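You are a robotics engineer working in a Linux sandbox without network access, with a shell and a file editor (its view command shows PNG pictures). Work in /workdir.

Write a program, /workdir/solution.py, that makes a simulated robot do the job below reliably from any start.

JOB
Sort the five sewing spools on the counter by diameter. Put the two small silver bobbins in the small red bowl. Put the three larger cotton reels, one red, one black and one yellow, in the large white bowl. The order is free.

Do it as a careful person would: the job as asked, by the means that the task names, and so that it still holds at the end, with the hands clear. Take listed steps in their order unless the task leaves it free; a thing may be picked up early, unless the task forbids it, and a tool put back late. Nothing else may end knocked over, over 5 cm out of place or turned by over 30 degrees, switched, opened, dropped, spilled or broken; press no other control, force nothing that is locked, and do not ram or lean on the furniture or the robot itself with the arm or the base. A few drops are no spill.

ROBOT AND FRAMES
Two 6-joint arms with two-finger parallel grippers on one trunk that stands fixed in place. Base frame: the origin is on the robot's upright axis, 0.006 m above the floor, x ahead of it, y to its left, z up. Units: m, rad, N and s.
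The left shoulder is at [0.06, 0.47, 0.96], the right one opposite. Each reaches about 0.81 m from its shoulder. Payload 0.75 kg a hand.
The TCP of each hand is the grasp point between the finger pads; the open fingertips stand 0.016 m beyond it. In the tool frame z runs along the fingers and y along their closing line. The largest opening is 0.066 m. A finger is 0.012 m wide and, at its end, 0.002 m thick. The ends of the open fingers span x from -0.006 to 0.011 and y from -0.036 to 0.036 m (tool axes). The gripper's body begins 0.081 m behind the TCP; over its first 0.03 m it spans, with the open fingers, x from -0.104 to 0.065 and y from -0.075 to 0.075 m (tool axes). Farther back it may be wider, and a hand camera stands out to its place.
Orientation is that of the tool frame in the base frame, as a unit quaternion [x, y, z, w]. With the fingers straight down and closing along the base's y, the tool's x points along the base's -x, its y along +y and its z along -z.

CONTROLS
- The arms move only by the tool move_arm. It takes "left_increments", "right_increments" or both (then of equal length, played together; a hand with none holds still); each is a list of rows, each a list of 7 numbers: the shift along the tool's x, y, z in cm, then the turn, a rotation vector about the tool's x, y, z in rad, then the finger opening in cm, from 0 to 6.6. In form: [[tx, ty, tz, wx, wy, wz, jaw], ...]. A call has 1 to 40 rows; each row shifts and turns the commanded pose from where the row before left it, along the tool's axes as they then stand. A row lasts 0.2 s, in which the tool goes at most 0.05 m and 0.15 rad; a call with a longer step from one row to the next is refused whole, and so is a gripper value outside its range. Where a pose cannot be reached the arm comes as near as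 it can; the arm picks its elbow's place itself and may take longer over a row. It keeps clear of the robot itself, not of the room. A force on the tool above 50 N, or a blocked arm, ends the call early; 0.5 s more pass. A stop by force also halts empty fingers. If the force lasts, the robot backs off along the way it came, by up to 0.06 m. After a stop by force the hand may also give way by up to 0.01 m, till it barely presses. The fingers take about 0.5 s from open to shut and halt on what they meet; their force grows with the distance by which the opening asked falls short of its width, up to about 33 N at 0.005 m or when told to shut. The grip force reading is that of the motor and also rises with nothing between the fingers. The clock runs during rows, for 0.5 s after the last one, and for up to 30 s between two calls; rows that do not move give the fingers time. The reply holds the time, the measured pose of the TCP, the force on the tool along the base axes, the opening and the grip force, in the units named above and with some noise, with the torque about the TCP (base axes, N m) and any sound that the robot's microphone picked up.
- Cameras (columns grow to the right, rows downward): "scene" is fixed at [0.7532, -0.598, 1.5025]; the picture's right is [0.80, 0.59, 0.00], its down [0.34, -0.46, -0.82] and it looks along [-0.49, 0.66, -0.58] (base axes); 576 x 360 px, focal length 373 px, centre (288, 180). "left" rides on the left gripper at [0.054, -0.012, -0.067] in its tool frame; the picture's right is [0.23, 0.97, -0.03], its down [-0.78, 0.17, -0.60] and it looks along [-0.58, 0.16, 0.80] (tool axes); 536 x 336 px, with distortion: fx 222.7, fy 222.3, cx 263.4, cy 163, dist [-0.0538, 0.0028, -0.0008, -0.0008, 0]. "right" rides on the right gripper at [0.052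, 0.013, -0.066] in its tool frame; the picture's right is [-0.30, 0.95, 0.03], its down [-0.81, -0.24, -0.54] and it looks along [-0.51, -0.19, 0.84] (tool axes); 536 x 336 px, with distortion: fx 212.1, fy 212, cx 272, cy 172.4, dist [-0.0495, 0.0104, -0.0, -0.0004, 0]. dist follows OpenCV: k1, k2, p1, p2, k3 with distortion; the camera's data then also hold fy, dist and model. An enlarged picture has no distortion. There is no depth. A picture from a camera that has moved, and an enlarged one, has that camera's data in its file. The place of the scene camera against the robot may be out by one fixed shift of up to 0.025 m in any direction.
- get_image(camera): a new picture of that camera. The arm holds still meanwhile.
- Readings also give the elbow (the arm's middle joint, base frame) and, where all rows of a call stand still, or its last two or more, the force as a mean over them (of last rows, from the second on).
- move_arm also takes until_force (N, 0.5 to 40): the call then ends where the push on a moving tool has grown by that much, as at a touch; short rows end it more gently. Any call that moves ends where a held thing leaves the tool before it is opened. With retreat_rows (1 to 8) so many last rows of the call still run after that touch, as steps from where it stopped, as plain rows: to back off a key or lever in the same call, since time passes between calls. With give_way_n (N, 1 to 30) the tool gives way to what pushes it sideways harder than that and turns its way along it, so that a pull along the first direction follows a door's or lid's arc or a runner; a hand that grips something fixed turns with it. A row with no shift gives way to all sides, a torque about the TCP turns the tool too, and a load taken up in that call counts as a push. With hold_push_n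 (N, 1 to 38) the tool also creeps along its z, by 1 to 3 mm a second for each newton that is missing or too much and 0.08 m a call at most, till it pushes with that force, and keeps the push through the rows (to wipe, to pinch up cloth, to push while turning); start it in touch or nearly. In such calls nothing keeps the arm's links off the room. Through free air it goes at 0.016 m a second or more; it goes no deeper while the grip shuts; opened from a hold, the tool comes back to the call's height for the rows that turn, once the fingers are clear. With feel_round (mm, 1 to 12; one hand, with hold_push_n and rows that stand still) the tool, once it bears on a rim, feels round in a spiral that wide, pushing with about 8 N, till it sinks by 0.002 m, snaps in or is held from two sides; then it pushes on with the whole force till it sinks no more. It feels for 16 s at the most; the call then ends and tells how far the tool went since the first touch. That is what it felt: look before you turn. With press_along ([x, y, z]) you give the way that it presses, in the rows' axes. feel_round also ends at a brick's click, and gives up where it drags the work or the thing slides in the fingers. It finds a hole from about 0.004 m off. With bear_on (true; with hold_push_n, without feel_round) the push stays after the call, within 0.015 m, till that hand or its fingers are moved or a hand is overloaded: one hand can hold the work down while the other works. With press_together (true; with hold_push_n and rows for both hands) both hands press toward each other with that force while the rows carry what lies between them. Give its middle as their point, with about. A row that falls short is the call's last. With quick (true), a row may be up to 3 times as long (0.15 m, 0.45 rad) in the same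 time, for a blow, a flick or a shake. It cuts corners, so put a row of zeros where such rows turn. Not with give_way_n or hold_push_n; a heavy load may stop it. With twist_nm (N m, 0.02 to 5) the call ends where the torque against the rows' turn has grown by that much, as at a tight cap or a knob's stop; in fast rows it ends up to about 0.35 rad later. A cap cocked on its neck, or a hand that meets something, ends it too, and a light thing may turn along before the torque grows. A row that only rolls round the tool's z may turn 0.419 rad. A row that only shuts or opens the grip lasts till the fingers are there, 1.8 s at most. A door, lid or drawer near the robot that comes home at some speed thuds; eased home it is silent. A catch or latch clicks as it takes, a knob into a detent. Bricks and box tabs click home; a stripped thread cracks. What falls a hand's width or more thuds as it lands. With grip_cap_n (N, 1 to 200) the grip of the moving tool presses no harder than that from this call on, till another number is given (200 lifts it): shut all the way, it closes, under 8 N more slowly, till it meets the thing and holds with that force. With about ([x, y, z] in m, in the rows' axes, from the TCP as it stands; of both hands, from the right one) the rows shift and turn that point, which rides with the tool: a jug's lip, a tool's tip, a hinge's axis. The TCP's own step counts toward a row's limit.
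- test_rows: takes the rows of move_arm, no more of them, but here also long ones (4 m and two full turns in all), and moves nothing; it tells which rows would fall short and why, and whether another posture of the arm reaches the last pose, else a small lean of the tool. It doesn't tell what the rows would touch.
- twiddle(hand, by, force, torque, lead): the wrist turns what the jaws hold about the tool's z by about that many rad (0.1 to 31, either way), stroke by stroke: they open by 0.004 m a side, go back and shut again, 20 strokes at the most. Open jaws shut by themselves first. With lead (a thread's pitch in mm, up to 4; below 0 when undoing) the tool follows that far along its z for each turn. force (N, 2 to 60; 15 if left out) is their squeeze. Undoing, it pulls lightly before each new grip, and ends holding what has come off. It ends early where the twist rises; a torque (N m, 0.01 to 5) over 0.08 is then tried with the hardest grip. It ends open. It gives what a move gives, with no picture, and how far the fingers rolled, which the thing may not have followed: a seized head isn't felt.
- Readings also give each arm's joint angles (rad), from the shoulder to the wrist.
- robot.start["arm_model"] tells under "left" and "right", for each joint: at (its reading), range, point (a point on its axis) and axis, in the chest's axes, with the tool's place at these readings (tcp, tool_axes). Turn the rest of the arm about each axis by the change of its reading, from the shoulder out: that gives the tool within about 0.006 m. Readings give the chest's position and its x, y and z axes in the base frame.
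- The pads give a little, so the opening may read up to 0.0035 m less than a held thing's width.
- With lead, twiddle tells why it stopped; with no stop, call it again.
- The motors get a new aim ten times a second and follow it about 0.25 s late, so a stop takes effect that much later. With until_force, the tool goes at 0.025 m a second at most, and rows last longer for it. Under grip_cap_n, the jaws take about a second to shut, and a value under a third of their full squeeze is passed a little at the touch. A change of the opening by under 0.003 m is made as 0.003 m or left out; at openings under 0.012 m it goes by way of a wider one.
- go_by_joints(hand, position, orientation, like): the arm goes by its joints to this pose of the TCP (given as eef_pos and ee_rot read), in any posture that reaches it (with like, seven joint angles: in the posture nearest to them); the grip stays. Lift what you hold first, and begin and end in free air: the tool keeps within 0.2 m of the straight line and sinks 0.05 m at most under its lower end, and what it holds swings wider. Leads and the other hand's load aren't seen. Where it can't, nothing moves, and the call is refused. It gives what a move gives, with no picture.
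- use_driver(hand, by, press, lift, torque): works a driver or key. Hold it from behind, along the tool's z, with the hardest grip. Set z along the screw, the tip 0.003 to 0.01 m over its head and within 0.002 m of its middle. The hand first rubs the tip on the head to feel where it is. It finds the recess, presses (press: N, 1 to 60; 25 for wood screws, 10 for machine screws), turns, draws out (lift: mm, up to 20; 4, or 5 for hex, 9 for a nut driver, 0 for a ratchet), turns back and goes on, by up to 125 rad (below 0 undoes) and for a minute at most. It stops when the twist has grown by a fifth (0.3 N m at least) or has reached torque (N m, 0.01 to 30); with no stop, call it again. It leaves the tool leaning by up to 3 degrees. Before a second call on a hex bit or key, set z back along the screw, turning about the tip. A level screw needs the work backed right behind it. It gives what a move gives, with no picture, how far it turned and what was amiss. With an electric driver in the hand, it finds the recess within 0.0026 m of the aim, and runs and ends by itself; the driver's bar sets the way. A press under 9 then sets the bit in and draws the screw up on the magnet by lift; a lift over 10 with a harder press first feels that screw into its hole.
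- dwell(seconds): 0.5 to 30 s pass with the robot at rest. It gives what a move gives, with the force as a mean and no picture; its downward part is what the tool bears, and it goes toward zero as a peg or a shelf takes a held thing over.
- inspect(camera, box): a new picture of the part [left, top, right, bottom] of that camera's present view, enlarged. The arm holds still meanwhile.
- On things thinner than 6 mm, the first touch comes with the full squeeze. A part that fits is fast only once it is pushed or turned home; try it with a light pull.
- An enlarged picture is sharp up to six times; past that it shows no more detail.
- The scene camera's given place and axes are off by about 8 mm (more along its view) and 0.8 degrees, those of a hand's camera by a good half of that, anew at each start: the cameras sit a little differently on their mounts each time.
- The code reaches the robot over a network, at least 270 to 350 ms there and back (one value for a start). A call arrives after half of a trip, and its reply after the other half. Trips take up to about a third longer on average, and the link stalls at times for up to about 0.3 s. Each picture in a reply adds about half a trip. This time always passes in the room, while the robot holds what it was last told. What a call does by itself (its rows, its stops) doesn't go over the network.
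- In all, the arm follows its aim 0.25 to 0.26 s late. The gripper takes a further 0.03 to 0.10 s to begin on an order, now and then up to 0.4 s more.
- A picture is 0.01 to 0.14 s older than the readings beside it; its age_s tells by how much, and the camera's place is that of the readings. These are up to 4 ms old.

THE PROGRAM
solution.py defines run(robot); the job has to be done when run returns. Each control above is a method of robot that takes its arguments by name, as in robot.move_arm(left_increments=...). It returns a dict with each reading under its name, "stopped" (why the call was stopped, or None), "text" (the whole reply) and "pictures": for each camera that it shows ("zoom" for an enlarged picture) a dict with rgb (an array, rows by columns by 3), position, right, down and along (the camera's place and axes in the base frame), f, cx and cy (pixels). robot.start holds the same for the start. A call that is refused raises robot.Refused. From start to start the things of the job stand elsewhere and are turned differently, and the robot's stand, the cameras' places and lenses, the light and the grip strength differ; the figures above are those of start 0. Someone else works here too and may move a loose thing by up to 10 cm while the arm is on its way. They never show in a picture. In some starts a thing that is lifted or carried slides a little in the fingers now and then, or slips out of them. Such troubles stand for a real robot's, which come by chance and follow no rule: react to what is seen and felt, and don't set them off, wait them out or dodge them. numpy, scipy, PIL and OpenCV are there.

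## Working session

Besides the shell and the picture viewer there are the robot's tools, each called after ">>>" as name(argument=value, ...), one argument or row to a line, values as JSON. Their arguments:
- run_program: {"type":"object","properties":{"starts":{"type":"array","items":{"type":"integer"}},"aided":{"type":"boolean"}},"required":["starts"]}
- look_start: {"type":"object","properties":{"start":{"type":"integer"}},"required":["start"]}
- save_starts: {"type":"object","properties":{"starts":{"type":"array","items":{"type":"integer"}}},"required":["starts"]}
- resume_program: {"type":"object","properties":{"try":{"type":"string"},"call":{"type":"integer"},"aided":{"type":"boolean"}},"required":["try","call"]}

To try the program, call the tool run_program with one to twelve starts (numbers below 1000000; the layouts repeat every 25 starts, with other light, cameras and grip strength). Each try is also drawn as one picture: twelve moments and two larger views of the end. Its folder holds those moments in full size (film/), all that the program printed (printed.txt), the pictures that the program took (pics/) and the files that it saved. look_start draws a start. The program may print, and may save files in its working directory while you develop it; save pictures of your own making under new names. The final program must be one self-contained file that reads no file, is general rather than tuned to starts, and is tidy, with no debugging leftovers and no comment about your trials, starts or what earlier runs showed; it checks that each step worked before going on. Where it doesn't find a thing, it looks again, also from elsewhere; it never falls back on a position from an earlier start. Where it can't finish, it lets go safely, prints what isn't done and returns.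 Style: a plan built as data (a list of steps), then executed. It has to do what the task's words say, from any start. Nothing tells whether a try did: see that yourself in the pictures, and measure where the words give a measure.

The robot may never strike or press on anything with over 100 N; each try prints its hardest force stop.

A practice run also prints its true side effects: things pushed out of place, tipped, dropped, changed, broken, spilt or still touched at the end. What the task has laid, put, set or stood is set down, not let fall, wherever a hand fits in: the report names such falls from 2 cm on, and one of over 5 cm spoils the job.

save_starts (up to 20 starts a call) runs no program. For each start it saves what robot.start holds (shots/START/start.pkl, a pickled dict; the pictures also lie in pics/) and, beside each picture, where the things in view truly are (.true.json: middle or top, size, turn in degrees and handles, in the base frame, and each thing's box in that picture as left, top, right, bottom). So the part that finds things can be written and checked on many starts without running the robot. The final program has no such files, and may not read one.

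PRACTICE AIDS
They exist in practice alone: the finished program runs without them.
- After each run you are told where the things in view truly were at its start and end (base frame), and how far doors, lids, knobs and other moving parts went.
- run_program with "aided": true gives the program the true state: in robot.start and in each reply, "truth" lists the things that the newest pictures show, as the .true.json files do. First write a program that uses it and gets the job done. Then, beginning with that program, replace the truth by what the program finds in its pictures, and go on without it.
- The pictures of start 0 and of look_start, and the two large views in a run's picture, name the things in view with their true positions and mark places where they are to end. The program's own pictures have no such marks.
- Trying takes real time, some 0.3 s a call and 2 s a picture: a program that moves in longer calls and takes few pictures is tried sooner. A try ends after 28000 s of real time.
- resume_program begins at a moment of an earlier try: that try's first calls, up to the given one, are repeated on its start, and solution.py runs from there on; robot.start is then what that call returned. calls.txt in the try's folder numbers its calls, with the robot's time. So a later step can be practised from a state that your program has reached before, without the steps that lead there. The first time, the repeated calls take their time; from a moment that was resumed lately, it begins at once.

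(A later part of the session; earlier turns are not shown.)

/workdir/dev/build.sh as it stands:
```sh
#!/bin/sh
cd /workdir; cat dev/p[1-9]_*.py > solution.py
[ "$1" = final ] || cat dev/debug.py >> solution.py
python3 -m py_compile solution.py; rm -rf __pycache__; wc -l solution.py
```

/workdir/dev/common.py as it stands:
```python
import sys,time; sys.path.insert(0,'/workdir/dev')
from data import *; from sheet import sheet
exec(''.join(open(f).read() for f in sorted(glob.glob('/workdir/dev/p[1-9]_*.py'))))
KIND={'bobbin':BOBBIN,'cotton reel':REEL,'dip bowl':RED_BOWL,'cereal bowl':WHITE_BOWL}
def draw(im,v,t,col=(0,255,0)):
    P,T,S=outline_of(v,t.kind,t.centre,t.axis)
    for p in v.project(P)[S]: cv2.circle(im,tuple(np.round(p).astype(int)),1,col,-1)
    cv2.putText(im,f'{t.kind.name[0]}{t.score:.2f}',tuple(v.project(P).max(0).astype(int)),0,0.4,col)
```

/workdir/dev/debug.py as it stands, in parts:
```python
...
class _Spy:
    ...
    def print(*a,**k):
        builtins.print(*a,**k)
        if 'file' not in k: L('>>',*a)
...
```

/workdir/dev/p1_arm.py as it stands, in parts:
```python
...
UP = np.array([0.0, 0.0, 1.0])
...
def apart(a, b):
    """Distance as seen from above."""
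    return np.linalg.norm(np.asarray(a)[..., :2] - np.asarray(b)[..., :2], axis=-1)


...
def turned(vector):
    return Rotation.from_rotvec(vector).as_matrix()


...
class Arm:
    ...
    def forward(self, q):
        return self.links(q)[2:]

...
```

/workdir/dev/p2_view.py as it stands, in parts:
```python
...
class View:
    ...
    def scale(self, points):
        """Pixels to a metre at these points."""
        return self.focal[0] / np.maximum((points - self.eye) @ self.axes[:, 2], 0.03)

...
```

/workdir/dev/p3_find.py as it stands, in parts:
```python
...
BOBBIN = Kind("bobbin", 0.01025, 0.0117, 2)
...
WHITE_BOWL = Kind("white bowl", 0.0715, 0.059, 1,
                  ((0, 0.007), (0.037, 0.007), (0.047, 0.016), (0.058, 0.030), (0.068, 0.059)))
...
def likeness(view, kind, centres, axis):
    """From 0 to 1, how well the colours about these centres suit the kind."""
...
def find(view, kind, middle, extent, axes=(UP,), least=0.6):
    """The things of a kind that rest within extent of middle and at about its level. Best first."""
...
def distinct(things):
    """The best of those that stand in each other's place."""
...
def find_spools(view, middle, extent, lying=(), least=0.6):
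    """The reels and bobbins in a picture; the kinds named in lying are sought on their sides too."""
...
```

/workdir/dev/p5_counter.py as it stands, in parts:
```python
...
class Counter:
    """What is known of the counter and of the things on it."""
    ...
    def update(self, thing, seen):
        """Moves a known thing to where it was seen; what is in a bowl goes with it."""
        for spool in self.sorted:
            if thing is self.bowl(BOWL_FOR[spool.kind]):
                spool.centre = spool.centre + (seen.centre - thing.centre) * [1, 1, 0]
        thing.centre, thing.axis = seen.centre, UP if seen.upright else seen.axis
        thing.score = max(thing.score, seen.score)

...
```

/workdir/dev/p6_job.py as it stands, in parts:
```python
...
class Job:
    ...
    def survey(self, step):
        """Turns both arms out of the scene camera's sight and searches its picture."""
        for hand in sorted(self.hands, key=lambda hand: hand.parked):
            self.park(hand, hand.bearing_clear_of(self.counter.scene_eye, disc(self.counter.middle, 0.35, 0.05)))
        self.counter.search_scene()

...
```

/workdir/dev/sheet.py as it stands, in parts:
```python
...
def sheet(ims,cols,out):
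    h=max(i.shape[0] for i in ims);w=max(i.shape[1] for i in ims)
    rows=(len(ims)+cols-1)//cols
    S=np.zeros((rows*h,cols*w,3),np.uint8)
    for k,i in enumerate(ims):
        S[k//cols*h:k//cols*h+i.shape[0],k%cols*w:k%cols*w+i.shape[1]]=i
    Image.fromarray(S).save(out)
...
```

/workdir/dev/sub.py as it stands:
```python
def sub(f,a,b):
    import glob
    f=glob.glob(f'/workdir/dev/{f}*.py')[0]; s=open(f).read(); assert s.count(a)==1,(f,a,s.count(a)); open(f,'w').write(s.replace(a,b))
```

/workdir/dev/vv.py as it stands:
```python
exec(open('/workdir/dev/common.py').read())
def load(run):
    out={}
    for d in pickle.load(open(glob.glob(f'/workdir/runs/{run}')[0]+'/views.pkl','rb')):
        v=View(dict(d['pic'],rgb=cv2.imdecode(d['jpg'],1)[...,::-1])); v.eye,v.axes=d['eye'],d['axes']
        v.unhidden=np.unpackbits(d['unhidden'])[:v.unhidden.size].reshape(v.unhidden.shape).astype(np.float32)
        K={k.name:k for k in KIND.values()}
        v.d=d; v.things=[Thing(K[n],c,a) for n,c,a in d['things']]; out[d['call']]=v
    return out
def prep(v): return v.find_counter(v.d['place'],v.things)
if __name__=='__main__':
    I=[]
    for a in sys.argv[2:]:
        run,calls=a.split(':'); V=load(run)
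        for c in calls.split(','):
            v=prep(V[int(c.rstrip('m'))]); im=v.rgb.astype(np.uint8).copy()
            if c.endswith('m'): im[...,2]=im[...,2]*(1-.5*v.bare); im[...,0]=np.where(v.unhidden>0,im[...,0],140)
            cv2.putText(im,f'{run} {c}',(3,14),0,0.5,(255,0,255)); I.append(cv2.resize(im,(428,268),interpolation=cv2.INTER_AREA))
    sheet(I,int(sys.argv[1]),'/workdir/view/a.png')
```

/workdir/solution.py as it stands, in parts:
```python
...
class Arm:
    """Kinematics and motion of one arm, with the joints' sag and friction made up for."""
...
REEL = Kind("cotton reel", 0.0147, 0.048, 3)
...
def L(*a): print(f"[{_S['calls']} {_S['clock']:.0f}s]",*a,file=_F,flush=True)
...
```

View /workdir/view/a.png

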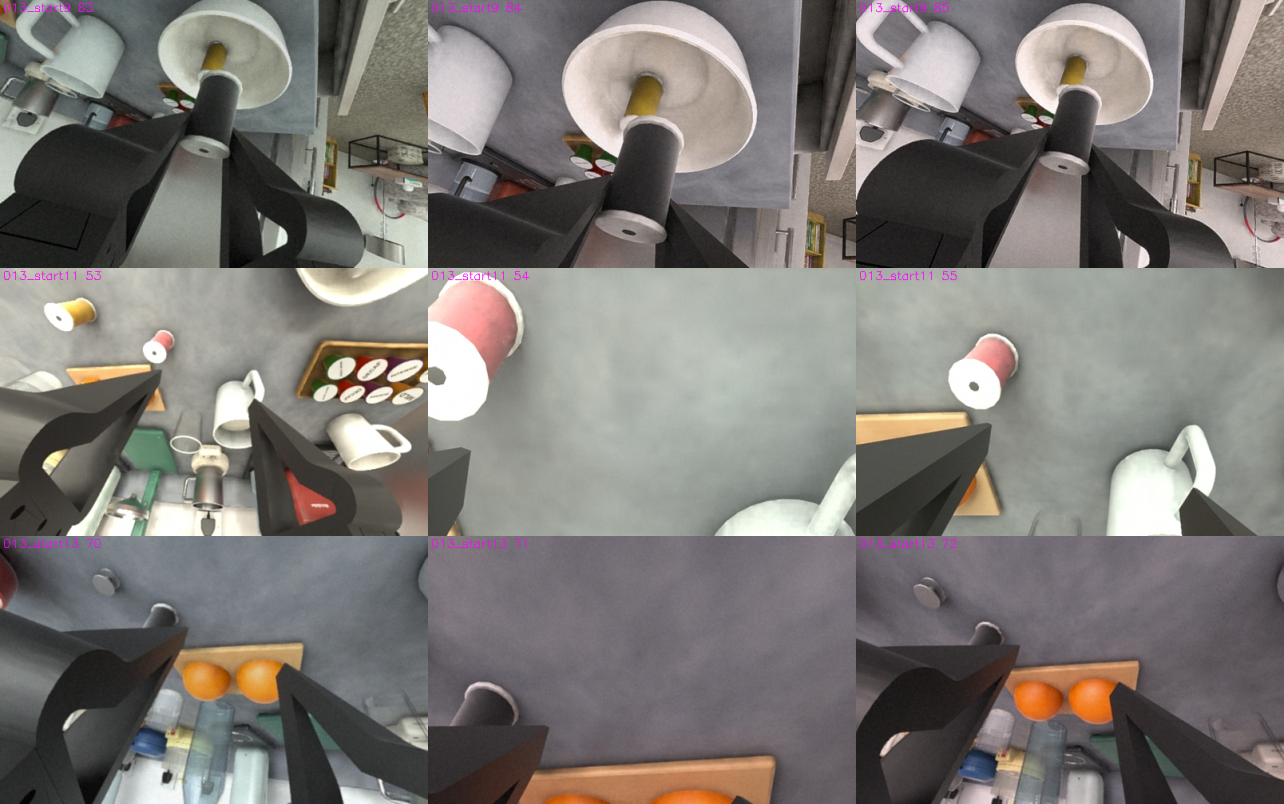

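```bash
cd /workdir; cat > /tmp/t2.py <<'E'
import sys; sys.path.insert(0,'/workdir/dev')
import vv
from vv import *
np.set_printoptions(precision=4,suppress=True)
r=vv.refine; I=[]
def refine(view,k,c,a):
    t=r(view,k,c,a); print(c,t.centre,t.axis,round(t.score,2),likeness(view,k,t.centre,t.axis)); draw(im,view,t); return t
vv.refine=refine
for c in (83,84,150):
    v=prep(load('013_start9')[c]); im=v.rgb.astype(np.uint8).copy(); I.append(im)
    find(v,WHITE_BOWL,v.d['place'],0.045,least=0.5); print(v.d['place'],[t['centre'] for t in v.d['truth'] if t['name']=='cereal bowl'],v.scale(v.d['place']),v.eye)
sheet(I,3,'/workdir/view/a.png')
E
python3 /tmp/t2.py; sed -n '/^\[14[0-9] /,/^\[165 /p' runs/013_start9/log.txt | cut -c1-250
```

```text
[0.4278 0.3444 0.9354] [0.4319 0.3471 0.9279] [-0.0749 -0.0487  0.996 ] 0.5 1.0
[0.4609 0.3715 0.9059] [[0.462, 0.373, 0.931]] 962.7275243598641 [0.3659 0.2624 1.0705]
[0.4457 0.3623 0.9354] [0.4518 0.3692 0.9299] [-0.124  -0.1611  0.9791] 0.45 1.0
[0.4609 0.3715 0.9059] [[0.462, 0.373, 0.931]] 1363.2594814805182 [0.3659 0.2624 1.0705]
[0.4721 0.3823 0.9355] [0.4734 0.3819 0.9391] [-0.0574 -0.0191  0.9982] 0.88 1.0
[0.4754 0.3796 0.906 ] [[0.462, 0.373, 0.931]] 1392.21126913272 [0.375  0.481  1.0972]
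[141 299s]   seen cot [573.  40. 933.] s0.94 err[-1.  -0.4  7.7] t0 level 906.0 skew [-2.5  3.   0.2]
[144 307s]   settled [ 0.5  1.1 -4.5] [ 0.1  0.2 -0.2]
[146 311s]   took 26.1 [ 7.3 -0.  14.1]
[146 311s] PUT left cot [573.  40. 933.] s0.94 e None None
[146 311s]   release tilt 30 swing -45 open 35 cost 3.19 at [444. 387. 954.]
[148 318s]   carried at 155.0 w 26.1
[149 318s]   held: true - thought (tool) [ 1.9 -4.5  5.9] tilt 4 thought 0
[150 318s]   seen whi [473. 382. 939.] s0.97 err[11.3  9.   8.1] t0 level 906.3 skew [-2.5  3.  -0. ]
[150 318s]   release tilt 30 swing -45 open 35 cost 3.19 at [457. 397. 954.]
[151 324s]   carried at 161.7 w 26.1
[152 324s]   held: true - thought (tool) [ 2.  -3.9  5.9] tilt 4 thought 0
[153 324s]   seen whi [473. 382. 938.] s0.97 err[11.1  9.1  7. ] t0 level 906.5 skew [-2.5  3.  -0.2]
[153 324s]   release tilt 30 swing -45 open 35 cost 3.18 at [457. 397. 954.]
[155 332s]   carried at 103.1 w 26.1
[156 334s]   settled [-0.6  1.1 -0.3] [-0.1  0.2 -0.1]
[159 341s] CHECK_BOWL left whi [473. 382. 938.] s0.97 e None None
[163 346s]   seen whi [461. 371. 934.] s0.97 err[-1.3 -1.9  3.3] t0 level 906.4 skew [-2.4  2.9 -0.2]
[164 346s]   in bowl: cot [479. 374. 934.] s0.95 err[-1.6 -1.2  1.6] t0 | cot [450. 351. 935.] s0.93 err[-1.7 -2.2  2.7] t0 | cot [450. 387. 935.] s0.94 err[-2.  -2.6  3. ] t0
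[164 346s] PICK right bob [423.  14. 912.] s0.90 e None None
[168 358s]   seen bob [423.  14. 904.] s0.90 err[-1.3 -0.9 -3.3] t0 level 898.3 skew [-2.6 -0.8  1.7]
[168 358s]   grasp tilt 15 swing 0 open 44 cost 0.14 at [423.  14. 917.]
[171 363s]   seen bob [427.  12. 905.] s0.90 err[ 2.7 -3.1 -2.3] t0 level 898.5 skew [-2.2 -1.   2.4]
[173 371s]   settled [ 0.6  0.4 -1. ] [-0.   0.1  0.1]
[175 375s]   took 20.1 [ 4.9 -0.  12.1]
[175 375s] PUT right bob [427.  12. 905.] s0.90 e None None
[175 375s]   release tilt 23 swing 0 open 27 cost 1.63 at [ 487. -112.  927.]
[177 382s]   carried at 142.6 w 20.1
[178 382s]   held: true - thought (tool) [-2.1  3.7 -3.3] tilt 8 thought 8
[179 382s]   seen red [ 464. -121.  918.] s0.98 err[ 0.3 -2.  -3.9] t0 level 898.4 skew [-2.2 -1.   2.6]
[179 382s]   release tilt 23 swing 0 open 27 cost 1.71 at [ 474. -113.  927.]
[180 386s]   carried at 140.3 w 20.1
[181 386s]   held: true - thought (tool) [-2.1  4.  -2.7] tilt 8 thought 8
[182 386s]   seen red [ 464. -121.  918.] s0.98 err[ 0.5 -1.8 -4.2] t0 level 898.4 skew [-2.2 -1.   2.6]
[182 386s]   release tilt 23 swing 0 open 27 cost 1.68 at [ 474. -112.  927.]
[184 393s]   carried at 48.6 w 20.1
[185 395s]   settled [ 0.5 -0.9 -1.4] [ 0.1 -0.  -0.3]
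[188 401s] CHECK_BOWL right red [ 464. -121.  918.] s0.9 None None
[192 405s]   seen red [ 464. -118.  921.] s0.98 err[-0.2 -0.8 -1. ] t0 level 898.5 skew [-2.1 -1.   2.9]
[193 405s]   in bowl: bob [ 469. -112.  918.] s0.90 err[-3.  -0.9  4.4] t0
[193 405s] PICK left bob [525. 105. 911.] s0.85 e right None
[197 418s]   seen bob [525. 105. 910.] s0.88 err[-0.9 -2.3  2.9] t0 level 905.7 skew [-2.5  2.8 -0.1]
[197 418s]   grasp tilt 15 swing 0 open 44 cost 0.14 at [525. 105. 924.]
[200 424s]   seen bob [525. 104. 912.] s0.88 err[-0.6 -2.7  4.9] t0 level 905.8 skew [-2.5  2.8 -0.1]
[202 430s]   settled [1.  1.6 0.6] [ 0.1 -0.2 -0. ]
[204 434s]   took 19.8 [ 3.1  0.  12.4]
[204 434s] SET_DOWN left bob [525. 104. 912.] s0.88 e right None
[204 434s]   release tilt 15 swing 0 open 27 cost 1.21 at [422.  -1. 926.]
[206 439s]   carried at 116.8 w 19.8
[207 439s]   held: true - thought (tool) [2.7 4.9 5.3] tilt 1 thought 0
[207 439s]   release tilt 15 swing 0 open 27 cost 1.21 at [422.  -1. 926.]
[208 443s]   carried at 41.8 w 19.8
[209 445s]   settled [-0.7 -1.3  0.8] [ 0.1 -0.  -0.3]
[212 451s] PICK right bob [422.  -3. 914.] s0.88 e None None
[217 463s]   seen bob [424.   1. 904.] s0.91 err[ 0.  -1.1 -3.1] t0 level 898.5 skew [-2.  -1.1  2.9]
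[217 463s]   grasp tilt 15 swing 0 open 44 cost 0.14 at [424.   1. 918.]
[220 468s]   seen bob [427.  -1. 905.] s0.91 err[ 2.6 -3.3 -2.2] t0 level 898.6 skew [-1.9 -1.1  3.5]
[222 476s]   settled [ 0.7 -0.8 -0.7] [-0.4  0.2 -0.2]
[224 480s]   took 20.1 [ 3.9 -0.  12.2]
[224 480s] PUT right bob [427.  -1. 905.] s0.91 e None None
[224 480s]   release tilt 1 swing 30 open 27 cost 5.78 at [ 471. -128.  927.]
[226 486s]   carried at 133.8 w 20.1
[227 486s]   held: true - thought (tool) [-2.9  2.9 -1. ] tilt 11 thought 12
[228 486s]   seen red [ 464. -120.  921.] s0.98 err[-0.1 -3.2 -1. ] t0 level 898.7 skew [-1.8 -1.1  3.7]
[228 486s]   release tilt 1 swing 0 open 27 cost 6.50 at [ 477. -109.  943.]
[229 492s]   carried at 149.9 w 20.1
[230 492s]   held: true - thought (tool) [-0.8  3.4 -1.8] tilt 10 thought 10
[231 492s]   seen red [ 466. -119.  920.] s0.98 err[ 1.7 -2.4 -1.6] t0 level 898.8 skew [-1.7 -1.1  3.8]
[231 492s]   release tilt 1 swing 0 open 27 cost 6.48 at [ 479. -108.  943.]
[233 499s]   carried at 63.4 w 20.1
[234 501s]   settled [ 1.   0.4 -1. ] [ 0.  -0.3  0. ]
[237 507s] CHECK_BOWL right red [ 466. -119.  920.] s0.9 None None
[241 511s]   seen red [ 465. -118.  920.] s0.98 err[ 1.  -1.3 -2. ] t0 level 898.7 skew [-1.7 -1.1  3.7]
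[242 511s]   in bowl: bob [ 470. -112.  918.] s0.90 err[-1.8 -2.4  4.4] t0 | bob [ 474. -108.  929.] s0.91 err[ 1.5  2.5 15.4] t0
[243 518s] >> calls 243 clock 518.1 cpu 132
```

View /workdir/view/a.png

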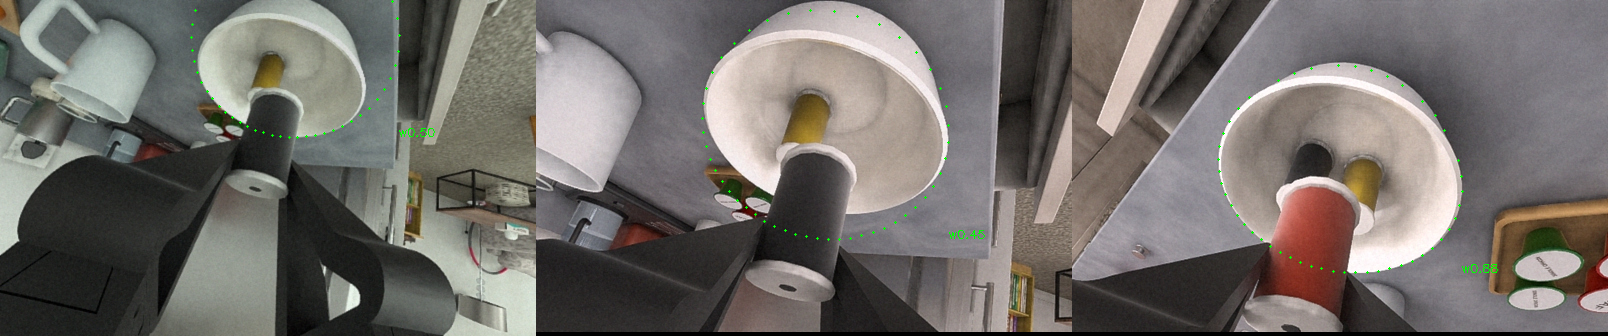

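```bash
cd /workdir; python3 - <<'E'
import re,glob
R=[]
for f in sorted(glob.glob('runs/01[123]_*/log.txt')):
    if '012_start29' in f: continue
    last=None
    for l in open(f):
        m=re.search(r'(grasp|release) tilt (\d+) swing (-?\d+)',l)
        if m:
            if m[1]=='grasp': g=m.groups()[1:]
            else: r=m.groups()[1:]
        m=re.search(r'tilt (\d+) thought (\d+)',l)
        if m and (g,r)!=last:
            last=g,r
            if int(m[2])<=2: R.append((abs(int(m[1])-int(m[2])),g,r,f[5:16]))
R.sort(reverse=True)
for r in R[:14]: print(r)
import collections; print(collections.Counter(r[0] for r in R))
E
```

```text
(6, ('5', '0'), ('5', '0'), '012_start2/')
(6, ('35', '-20'), ('36', '60'), '013_start9/')
(4, ('5', '0'), ('5', '0'), '012_start2/')
(4, ('30', '0'), ('30', '-45'), '013_start9/')
(3, ('5', '20'), ('5', '-30'), '012_start21')
(3, ('5', '0'), ('5', '45'), '013_start9/')
(3, ('25', '0'), ('25', '60'), '013_start2/')
(3, ('0', '0'), ('0', '45'), '012_start21')
(2, ('5', '0'), ('5', '60'), '012_start7/')
(2, ('5', '0'), ('5', '0'), '012_start2/')
(2, ('35', '-20'), ('36', '0'), '013_start9/')
(2, ('30', '0'), ('30', '0'), '013_start9/')
(2, ('25', '0'), ('25', '60'), '012_start2/')
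(2, ('25', '0'), ('25', '30'), '012_start1/')
Counter({1: 14, 0: 14, 2: 12, 3: 4, 6: 2, 4: 2})
```

```bash
cd /workdir/dev; python3 - <<'E'
from sub import sub
sub('p4','''        Puts seen right by it and gives the counter's level."""''','''        Those made with the wrist rolled as now count most. Puts seen right and gives the counter's level."""''')
sub('p4','[(known, position, self.axes, local, seen.upright, seen.half_height)]','[(known, position, self.joints, local, seen.upright, seen.half_height)]')
sub('p4','''            for thing, place, read, sighted, upright, half_height in self.sightings:
                true = read @ turned(x[:3])
                centre, slack = place + true @ sighted.centre, 2 if sighted.kind.inside else 1
''','''            for thing, place, joints, sighted, upright, half_height in self.sightings:
                true = self.forward(joints)[1] @ turned(x[:3])
                centre = place + true @ sighted.centre
                slack = (2 if sighted.kind.inside else 1) * (1 + 5 * np.sum((joints - self.joints)[[3, 5]] ** 2))
''')
sub('p5','''            found = (find(zoom, thing.kind, place, reach, least=least) if thing.kind.inside
                     else find_spools(zoom, place, reach + 0.04, self.fallen & {thing.kind}, least))
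            found = [seen for seen in found if seen.kind is thing.kind and apart(seen.centre, place) < reach]
''','''            if thing.kind.inside:
                found = distinct([seen for rise in np.linspace(-0.024, 0.024, 5)
                                  for seen in find(zoom, thing.kind, place + rise * UP, reach, least=least)])
            else:
                found = find_spools(zoom, place, reach + 0.04, self.fallen & {thing.kind}, least)
            found = [seen for seen in found if seen.kind is thing.kind and apart(seen.centre, place) < reach]
''')
sub('p5','''                if distance > keep_within * thing.measured:
                    self.update(thing, seen)
''','''                if distance > keep_within * thing.measured:
                    self.update(thing, seen)
                    thing.measured = thing.measured and distance < 0.04
''')
E
cd ..; cat > /tmp/t2.py <<'E'
import sys; sys.path.insert(0,'/workdir/dev')
from vv import *
np.set_printoptions(precision=4,suppress=True)
for c in (84,85,150):
    v=prep(load('013_start9')[c]); t0=time.time()
    for rise in np.linspace(-0.024, 0.024, 5):
      for t in find(v,WHITE_BOWL,v.d['place']+rise*UP,0.045 if c==85 else .015,least=0.5): print(c,rise,t.centre,t.axis,t.score,t.doubt)
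    print(time.time()-t0)
E
python3 /tmp/t2.py
```

```text
84 -0.024 [0.4462 0.3621 0.9224] [0.0534 0.0481 0.9974] 0.8526505580755499 [0.0001 0.0001 0.0003 0.0078 0.0066 0.199 ]
84 -0.012 [0.4463 0.362  0.9224] [0.0546 0.0447 0.9975] 0.8391407195778255 [0.0001 0.0001 0.0004 0.0078 0.0065 0.199 ]
0.2685060501098633
85 -0.024 [0.4462 0.3622 0.9223] [0.0521 0.0458 0.9976] 0.8565624377366026 [0.0002 0.0001 0.0005 0.009  0.0078 0.199 ]
85 -0.012 [0.4462 0.3622 0.9224] [0.0512 0.0479 0.9975] 0.8557055875159941 [0.0002 0.0001 0.0005 0.0089 0.0079 0.199 ]
0.3694117069244385
150 -0.024 [0.4722 0.3727 0.9236] [0.0577 0.1124 0.992 ] 0.6363552623603228 [0.0001 0.0002 0.0005 0.0095 0.0142 0.1969]
150 -0.012 [0.4707 0.379  0.9303] [0.1148 0.0246 0.9931] 0.6563247181933202 [0.0001 0.0002 0.0005 0.0139 0.0078 0.1973]
150 0.0 [0.4734 0.382  0.9391] [-0.0571 -0.0198  0.9982] 0.8756081344915602 [0.0001 0.0001 0.0003 0.0078 0.0049 0.1993]
150 0.012000000000000004 [0.4733 0.382  0.9391] [-0.0566 -0.0196  0.9982] 0.8753582517130691 [0.0001 0.0001 0.0003 0.0077 0.0049 0.1993]
0.4895210266113281
```

```bash
cd /workdir; cat > dev/x_drop.py <<'E'

# experiment: lets go of a spool in mid-carry, once for each kind, to try out the recovery
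_dropped=[]
_play=Arm.play
def _p(h,rows,**k):
    names=[f.name for f in traceback.extract_stack()]
    if h.held and _dropped.count(h.held.kind)<(2 if h.held.kind is REEL else 1) and len(rows)>6 and 'travel' in names and h.spool not in _dropped and h.spool.upright:
        _dropped.extend([h.held.kind,h.spool]); n=len(rows)//3
        for r in rows[n:n+2]: r[6]=6.0
        L('  DROP')
    return _play(h,rows,**k)
Arm.play=_p
E
dev/build.sh; cat dev/x_drop.py >> solution.py
```

```text
1528 solution.py
```

>>> run_program(
  starts=[14,16,17,19],
  aided=true,
)

```text
start 14: the program ran to its end; ended at 629 s after 239 calls; force stops 0; side effects: none; picture: runs/014_start14/film.png
truly, at the start (base frame, m): bobbin middle [0.532, -0.148, 0.917], turned 112.0 degrees; dip bowl middle [0.357, -0.175, 0.931], turned 163.0 degrees; bobbin middle [0.467, 0.088, 0.917], turned 107.0 degrees; cotton reel middle [0.553, 0.119, 0.935], turned 171.0 degrees; cereal bowl middle [0.41, 0.319, 0.94], turned 160.0 degrees; cotton reel middle [0.523, -0.074, 0.935], turned -126.0 degrees; cotton reel middle [0.377, 0.096, 0.935], turned -175.0 degrees; milk jug middle [0.581, 0.227, 0.958], turned 127.0 degrees; small water jug middle [0.601, -0.211, 0.946], turned -152.0 degrees; orange half middle [0.628, -0.076, 0.936], turned 85.0 degrees; fruit board middle [0.632, -0.036, 0.915], turned 85.0 degrees; orange half middle [0.635, 0.003, 0.936], turned 85.0 degrees
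truly, at the end (base frame, m): bobbin middle [0.37, -0.165, 0.924], turned 112.0 degrees; dip bowl middle [0.361, -0.172, 0.931], turned 162.0 degrees; bobbin middle [0.356, -0.178, 0.924], turned 90.0 degrees; cotton reel middle [0.406, 0.303, 0.942], turned -158.0 degrees; cereal bowl middle [0.409, 0.321, 0.94], turned 159.0 degrees; cotton reel middle [0.395, 0.339, 0.942], turned -75.0 degrees; cotton reel middle [0.431, 0.323, 0.942], turned -133.0 degrees; egg middle [0.591, -0.439, 0.947], turned -174.0 degrees; intense pod middle [0.587, 0.461, 0.93], turned 133.0 degrees; egg middle [0.595, -0.386, 0.947], turned 136.0 degrees; decaf pod middle [0.59, 0.415, 0.93], turned 173.0 degrees; single origin pod middle [0.592, 0.369, 0.93], turned -147.0 degrees; egg middle [0.599, -0.333, 0.947], turned 84.0 degrees; pod tray middle [0.611, 0.44, 0.917], turned -87.0 degrees; batter jug middle [0.618, -0.591, 0.961], turned 116.0 degrees; intense pod middle [0.633, 0.464, 0.93], turned -67.0 degrees
truly, parts that move: baking cabinet top drawer slides from 0 (shut) to 420 (open) mm: 0 at the start, 0 to 0 on the way, 0 at the end
Step put failed: the cotton reel has slipped out of the left hand.
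Step check_grip failed: the left hand has lost the cotton reel.
Step pick failed: the cotton reel has been moved.
Step put failed: the cotton reel has slipped out of the left hand.
Step check_grip failed: the left hand has lost the cotton reel.
Step set_down failed: the bobbin has slipped out of the left hand.
Step check_grip failed: the left hand has lost the bobbin.
calls 239 clock 628.8 cpu 230

start 16: the program ran to its end; ended at 2357 s after 631 calls; force stops 0; side effects: none; picture: runs/014_start16/film.png
truly, at the start (base frame, m): bobbin middle [0.347, 0.116, 0.924], turned -144.0 degrees; dip bowl middle [0.429, -0.145, 0.938], turned 13.0 degrees; bobbin middle [0.471, 0.212, 0.924], turned -45.0 degrees; cotton reel middle [0.56, 0.108, 0.942], turned 78.0 degrees; cereal bowl middle [0.42, 0.385, 0.947], turned 132.0 degrees; cotton reel middle [0.487, 0.038, 0.942], turned 138.0 degrees; cotton reel middle [0.548, 0.049, 0.942], turned 67.0 degrees; batter jug middle [0.653, -0.463, 0.968], turned 120.0 degrees; egg middle [0.57, -0.195, 0.954], turned 132.0 degrees; egg middle [0.607, -0.233, 0.954], turned -176.0 degrees; milk jug middle [0.644, 0.314, 0.965], turned 144.0 degrees
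truly, at the end (base frame, m): bobbin middle [0.348, 0.116, 0.924], turned -145.0 degrees; dip bowl middle [0.43, -0.139, 0.938], turned 16.0 degrees; bobbin middle [0.438, -0.131, 0.931], turned -85.0 degrees; cotton reel middle [0.422, 0.369, 0.949], turned 150.0 degrees; cereal bowl middle [0.418, 0.393, 0.947], turned 128.0 degrees; cotton reel middle [0.438, 0.4, 0.949], turned -173.0 degrees; cotton reel middle [0.406, 0.406, 0.949], turned 91.0 degrees; single origin pod middle [0.61, 0.501, 0.937], turned -150.0 degrees; decaf pod middle [0.61, 0.547, 0.937], turned 170.0 degrees; intense pod middle [0.61, 0.593, 0.937], turned 130.0 degrees; batter jug middle [0.653, -0.463, 0.968], turned 120.0 degrees; mild pod middle [0.61, 0.639, 0.937], turned 90.0 degrees; single origin pod middle [0.656, 0.501, 0.937], turned 10.0 degrees; pod tray middle [0.633, 0.57, 0.924], turned -90.0 degrees; decaf pod middle [0.656, 0.547, 0.937], turned -30.0 degrees; milk jug middle [0.644, 0.314, 0.965], turned 144.0 degrees
truly, parts that move: baking cabinet top drawer slides from 0 (shut) to 420 (open) mm: 0 at the start, 0 to 0 on the way, 0 at the end
Step put failed: the cotton reel has slipped out of the left hand.
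Step check_grip failed: the left hand has lost the cotton reel.
Step put failed: the cotton reel has slipped out of the left hand.
Step check_grip failed: the left hand has lost the cotton reel.
Step put failed: the bobbin has slipped out of the right hand.
Step check_grip failed: the right hand has lost the bobbin.
Step pick failed: a better look has ruled out one bobbin.
Step pick failed: the bobbin is not where it was thought to be.
Step pick failed: the bobbin has been moved.
Step pick failed: the bobbin is not where it was thought to be.
Step pick failed: the right hand missed the bobbin.
Step pick failed: the bobbin is not where it was thought to be.
Step pick failed: the bobbin is not where it was thought to be.
Step pick failed: the right hand missed the bobbin.
Step pick failed: the bobbin is not where it was thought to be.
Step pick failed: the bobbin does not keep still.
Step pick failed: the bobbin is not where it was thought to be.
Step pick failed: the right hand missed the bobbin.
Step pick failed: the right hand missed the bobbin.
Step pick failed: the bobbin is not where it was thought to be.
Step pick failed: the bobbin is not where it was thought to be.
Step pick failed: the bobbin does not keep still.
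Step pick failed: the bobbin has been moved.
Step pick failed: the bobbin does not keep still.
Step pick failed: the bobbin is not where it was thought to be.
Step pick failed: the bobbin does not keep still.
Step pick failed: the bobbin is not where it was thought to be.
Step pick failed: the bobbin is not where it was thought to be.
Step pick failed: the bobbin is not where it was thought to be.
Step pick failed: the bobbin does not keep still.
Step pick failed: the bobbin is not where it was thought to be.
Step pick failed: the bobbin is not where it was thought to be.
Step pick failed: the bobbin is not where it was thought to be.
Step pick failed: the bobbin is not where it was thought to be.
Step pick failed: the bobbin is not where it was thought to be.
Step pick failed: the bobbin has been moved.
Step pick failed: the right hand missed the bobbin.
Step pick failed: the bobbin has been moved.
Step pick failed: the bobbin is not where it was thought to be.
Step pick failed: the right hand missed the bobbin.
Not done: 1 bobbin(s) not seen in the red bowl.
calls 631 clock 2357.0 cpu 1408

start 17: the program ran to its end; ended at 690 s after 250 calls; force stops 0; side effects: milk jug was pushed out of place; picture: runs/014_start17/film.png
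truly, at the start (base frame, m): bobbin middle [0.492, -0.033, 0.914], turned -121.0 degrees; dip bowl middle [0.451, -0.237, 0.929], turned 5.0 degrees; bobbin middle [0.466, 0.067, 0.914], turned 151.0 degrees; cotton reel middle [0.661, 0.157, 0.933], turned 170.0 degrees; cereal bowl middle [0.438, 0.26, 0.938], turned 109.0 degrees; cotton reel middle [0.532, 0.117, 0.933], turned -10.0 degrees; cotton reel middle [0.427, 0.089, 0.933], turned 102.0 degrees; batter jug middle [0.601, -0.544, 0.959], turned 115.0 degrees; egg middle [0.615, -0.378, 0.945], turned -176.0 degrees; egg middle [0.62, -0.325, 0.945], turned 134.0 degrees; milk jug middle [0.668, 0.27, 0.956], turned -148.0 degrees; egg middle [0.625, -0.272, 0.944], turned 83.0 degrees; egg tray middle [0.647, -0.328, 0.916], turned -95.0 degrees
truly, at the end (base frame, m): bobbin middle [0.457, -0.23, 0.922], turned -132.0 degrees; dip bowl middle [0.451, -0.234, 0.929], turned 8.0 degrees; bobbin middle [0.437, -0.057, 0.914], turned 169.0 degrees; cotton reel middle [0.428, 0.272, 0.939], turned 139.0 degrees; cereal bowl middle [0.439, 0.259, 0.938], turned 109.0 degrees; cotton reel middle [0.432, 0.242, 0.939], turned 47.0 degrees; cotton reel middle [0.458, 0.26, 0.939], turned 136.0 degrees; batter jug middle [0.601, -0.544, 0.959], turned 115.0 degrees; egg middle [0.615, -0.378, 0.945], turned -176.0 degrees; mild pod middle [0.616, 0.532, 0.927], turned 97.0 degrees; intense pod middle [0.622, 0.486, 0.927], turned 137.0 degrees; decaf pod middle [0.627, 0.44, 0.927], turned 177.0 degrees; single origin pod middle [0.633, 0.395, 0.927], turned -143.0 degrees; egg middle [0.62, -0.325, 0.945], turned 134.0 degrees; pod tray middle [0.648, 0.466, 0.914], turned -83.0 degrees; mild pod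 middle [0.662, 0.537, 0.927], turned -103.0 degrees
truly, parts that move: milk frother start button slides from 0 (shut) to 2 (open) mm: -0 at the start, -0 to -0 on the way, -0 at the end
Step put failed: the cotton reel has slipped out of the left hand.
Step check_grip failed: the left hand has lost the cotton reel.
Step put failed: the cotton reel has slipped out of the left hand.
Step check_grip failed: the left hand has lost the cotton reel.
Step pick failed: the bobbin has been moved.
Step put failed: the bobbin has slipped out of the right hand.
Step check_grip failed: the right hand has lost the bobbin.
Step pick failed: the bobbin has been moved.
Step pick failed: the left hand missed the bobbin.
Step pick failed: the left hand does not reach the bobbin.
Step pick failed: the left hand does not reach the bobbin.
Step pick failed: the left hand does not reach the bobbin.
Step pick failed: the left hand does not reach the bobbin.
Step pick failed: the left hand does not reach the bobbin.
Not done: 1 bobbin(s) not seen in the red bowl.
calls 250 clock 690.1 cpu 317

start 19: the program ran to its end; ended at 2581 s after 655 calls; force stops 0; side effects: none; picture: runs/014_start19/film.png
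truly, at the start (base frame, m): bobbin middle [0.436, 0.094, 0.908], turned -173.0 degrees; dip bowl middle [0.471, -0.137, 0.922], turned -179.0 degrees; bobbin middle [0.332, 0.178, 0.908], turned 56.0 degrees; cotton reel middle [0.379, 0.157, 0.926], turned 67.0 degrees; cereal bowl middle [0.434, 0.366, 0.932], turned 10.0 degrees; cotton reel middle [0.536, 0.05, 0.926], turned 57.0 degrees; cotton reel middle [0.544, 0.148, 0.926], turned -76.0 degrees; milk jug middle [0.576, 0.288, 0.95], turned -178.0 degrees; egg middle [0.577, -0.354, 0.938], turned -174.0 degrees; batter jug middle [0.607, -0.506, 0.952], turned 117.0 degrees; egg middle [0.58, -0.3, 0.938], turned 137.0 degrees; egg middle [0.583, -0.247, 0.938], turned 85.0 degrees; egg tray middle [0.607, -0.303, 0.91], turned -93.0 degrees; egg middle [0.634, -0.304, 0.939], turned -73.0 degrees
truly, at the end (base frame, m): bobbin middle [0.436, 0.094, 0.908], turned -173.0 degrees; dip bowl middle [0.471, -0.137, 0.922], turned -179.0 degrees; bobbin middle [0.35, 0.149, 0.908], turned -74.0 degrees; cotton reel middle [0.453, 0.373, 0.933], turned 98.0 degrees; cereal bowl middle [0.434, 0.366, 0.932], turned 10.0 degrees; cotton reel middle [0.419, 0.381, 0.933], turned 53.0 degrees; cotton reel middle [0.428, 0.346, 0.933], turned -2.0 degrees; mild pod middle [0.54, 0.587, 0.921], turned 130.0 degrees; intense pod middle [0.57, 0.552, 0.921], turned 170.0 degrees; egg middle [0.577, -0.354, 0.938], turned -174.0 degrees; batter jug middle [0.607, -0.506, 0.952], turned 117.0 degrees; decaf pod middle [0.599, 0.517, 0.921], turned -150.0 degrees; mild pod middle [0.575, 0.617, 0.921], turned -70.0 degrees; egg middle [0.58, -0.3, 0.938], turned 137.0 degrees; milk jug middle [0.576, 0.288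, 0.95], turned -178.0 degrees; intense pod middle [0.605, 0.582, 0.921], turned -30.0 degrees
truly, parts that move: baking cabinet top drawer slides from 0 (shut) to 420 (open) mm: 0 at the start, 0 to 0 on the way, 0 at the end
ton reel has slipped out of the left hand.
Step check_grip failed: the left hand has lost the cotton reel.
Step pick failed: the cotton reel is not where it was thought to be.
Step set_down failed: the bobbin has slipped out of the left hand.
Step check_grip failed: the left hand has lost the bobbin.
Step pick failed: the bobbin is not where it was thought to be.
Step pick failed: the bobbin has been moved.
Step pick failed: the right hand missed the bobbin.
Step pick failed: the bobbin is not where it was thought to be.
Step pick failed: the bobbin is not where it was thought to be.
Step pick failed: the left hand missed the bobbin.
Step pick failed: the bobbin has been moved.
Step pick failed: the bobbin is not where it was thought to be.
Step pick failed: the bobbin does not keep still.
Step pick failed: the bobbin is not where it was thought to be.
Step pick failed: the bobbin does not keep still.
Step pick failed: the right hand missed the bobbin.
Step pick failed: the bobbin does not keep still.
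Step pick failed: the bobbin is not where it was thought to be.
Step pick failed: the bobbin does not keep still.
Step pick failed: the bobbin is not where it was thought to be.
Step pick failed: the bobbin is not where it was thought to be.
Step pick failed: the left hand missed the bobbin.
Step pick failed: the bobbin is not where it was thought to be.
Step pick failed: the bobbin does not keep still.
Step pick failed: the left hand missed the bobbin.
Step pick failed: the bobbin has been moved.
Step pick failed: the bobbin does not keep still.
Step pick failed: the bobbin is not where it was thought to be.
Step pick failed: the left hand missed the bobbin.
Step pick failed: the bobbin is not where it was thought to be.
Step pick failed: the bobbin has been moved.
Step pick failed: the bobbin is not where it was thought to be.
Step pick failed: the bobbin is not where it was thought to be.
Step pick failed: the bobbin is not where it was thought to be.
Step pick failed: the bobbin is not where it was thought to be.
Step pick failed: the bobbin is not where it was thought to be.
Step pick failed: the bobbin is not where it was thought to be.
Step pick failed: the bobbin does not keep still.
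Step pick failed: the bobbin is not where it was thought to be.
Step pick failed: the bobbin is not where it was thought to be.
Step pick failed: the bobbin is not where it was thought to be.
Not done: 2 bobbin(s) not seen in the red bowl.
calls 655 clock 2580.5 cpu 1594
```

```bash
cd /workdir; for s in 14 16 17 19; do echo "== $s"; grep -e 'seen .*lying' -e DROP -e '!!' runs/014_start$s/log.txt | cut -c1-110 | head -12; done
```

```text
== 14
[31 76s]   DROP
[59 148s]   DROP
[179 470s]   DROP
== 16
[29 63s]   DROP
[53 124s]   DROP
[161 409s]   DROP
[222 572s]   seen bob(lying) [264. -67. 919.] s0.94 err[-173.5   63.9  -11.8] t0 level 917.3 skew [-1.6 -0.2  
[224 585s]   seen bob(lying) [ 172. -148.  928.] s0.94 err[-266.3  -16.7   -3.5] t0 level 917.3 skew [-1.6 -0.
[230 598s]   seen bob(lying) [ 168. -120.  940.] s0.94 err[-270.5   10.8    9. ] t0 level 917.4 skew [-1.6 -0.
[235 614s]   seen bob(lying) [163. -93. 918.] s0.94 err[-274.8   37.6  -13.5] t0 level 916.9 skew [-1.7 -0.2  
[241 628s]   seen bob(lying) [172. -65. 922.] s0.94 err[-176.1 -181.2   -1.9] t0 level 916.5 skew [-1.7 -0.2  
[246 642s]   seen bob(lying) [153. -41. 927.] s0.94 err[-194.9 -157.     3.4] t0 level 916.5 skew [-1.7 -0.2 -
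[257 676s]   seen bob(lying) [262. -65. 917.] s0.94 err[-175.8   66.2  -13.9] t0 level 916.7 skew [-1.7 -0.2  
[261 689s]   seen bob(lying) [262. -65. 919.] s0.94 err[-176.2   66.4  -12.3] t0 level 912.2 skew [-1.3 -0.   
[274 721s]   seen bob(lying) [235.  14. 920.] s0.95 err[-113.2 -102.3   -3.5] t0 level 915.5 skew [-1.8 -0.3 -
== 17
[27 58s]   DROP
[52 121s]   DROP
[161 393s]   DROP
[172 418s]   seen bob(lying) [455. 200. 920.] s0.86 err[-36.6 233.2   6.5] t0 level 910.2 skew [-2.4 -0.8  0.8
[176 427s]   seen bob(lying) [418. 201. 947.] s0.86 err[-74.5 234.3  32.7] t0 level 906.9 skew [-2.5 -0.8  0.7
[178 443s]   seen bob(lying) [475. 194. 917.] s0.86 err[-16.7 227.    3.2] t0 level 906.9 skew [-2.5 -0.8  0.7
[209 525s]   seen bob(lying) [656. 231. 922.] s0.94 err[219.5 287.6   7.5] t180 level 906.9 skew [-2.5 -0.8  0
[213 540s]   seen bob(lying) [656. 244. 929.] s0.94 err[218.6 300.9  15.4] t180 level 907.1 skew [-2.7 -0.7  0
[218 554s]   seen bob(lying) [662. 249. 921.] s0.94 err[224.7 305.9   7.2] t180 level 908.1 skew [-2.3 -0.9  0
[227 583s]   seen bob(lying) [754. 255. 918.] s0.97 err[316.8 312.1   4.3] t180 level 908.1 skew [-2.3 -0.9  0
[230 593s]   seen bob(lying) [742. 249. 922.] s0.97 err[305.1 306.    8. ] t180 level 907.5 skew [-2.8 -0.5  0
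[234 607s]   seen bob(lying) [778. 256. 942.] s0.97 err[340.6 312.7  28.3] t180 level 908.0 skew [-3.  -0.6  0
== 19
[30 67s]   DROP
[54 130s]   DROP
[149 374s]   DROP
[158 396s]   seen bob(lying) [273.   9. 912.] s0.79 err[ -77.3 -139.7    4.4] t180 level 899.9 skew [-1.7  0.2
[167 430s]   seen bob(lying) [260.  46. 924.] s0.86 err[ -89.8 -103.    15.5] t180 level 904.2 skew [-1.5  0.3
[170 440s]   seen bob(lying) [213.  63. 908.] s0.95 err[-137.   -86.3   -0.3] t180 level 901.0 skew [-2.8  0.3
[174 457s]   seen bob(lying) [215.  51. 910.] s0.96 err[-135.4  -97.8    1.5] t180 level 900.3 skew [-1.1  0.8
[178 477s]   seen bob(lying) [215.  36. 909.] s0.96 err[-135.3 -112.9    0.6] t180 level 899.6 skew [-0.9  0.9
[180 494s]   seen bob(lying) [175. 104. 910.] s0.96 err[-175.3  -45.1    1.8] t180 level 899.6 skew [-0.9  0.9
[187 510s]   seen bob(lying) [ 183. -122.  913.] s0.96 err[-166.8 -270.5    5.1] t180 level 900.5 skew [-2.5  
[192 533s]   seen bob(lying) [ 170. -113.  924.] s0.96 err[-179.6 -262.2   16.3] t180 level 902.5 skew [-3.5  
[197 553s]   seen bob(lying) [ 184. -117.  908.] s0.96 err[-165.8 -266.3   -0.5] t180 level 899.0 skew [-0.6 -
```

```bash
cd /workdir; cat > dev/show.py <<'E'
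import sys; sys.path.insert(0,'/workdir/dev')
from vv import *
I=[]
for a in sys.argv[1:]:
    run,calls=a.split(':'); V=load(run)
    for c in calls.split(','):
        v=prep(V[int(c)]); im=v.rgb.astype(np.uint8).copy(); by=v.d['by']
        ext=.2 if 'glance' in by else .42 if 'search_scene' in by else .07
        for t in find_spools(v,v.d['place'],ext,(REEL,BOBBIN),0.55): draw(im,v,t,(0,255,0) if t.upright else (255,0,0))
        cv2.putText(im,f'{run} {c}',(3,14),0,0.5,(255,0,255)); I.append(cv2.resize(im,(428,268),interpolation=cv2.INTER_AREA))
sheet(I,3,'/workdir/view/a.png')
E
python3 dev/show.py 014_start16:221,222,224 014_start17:172,208,209 014_start19:157,158,170
```

```text
(no output)
```

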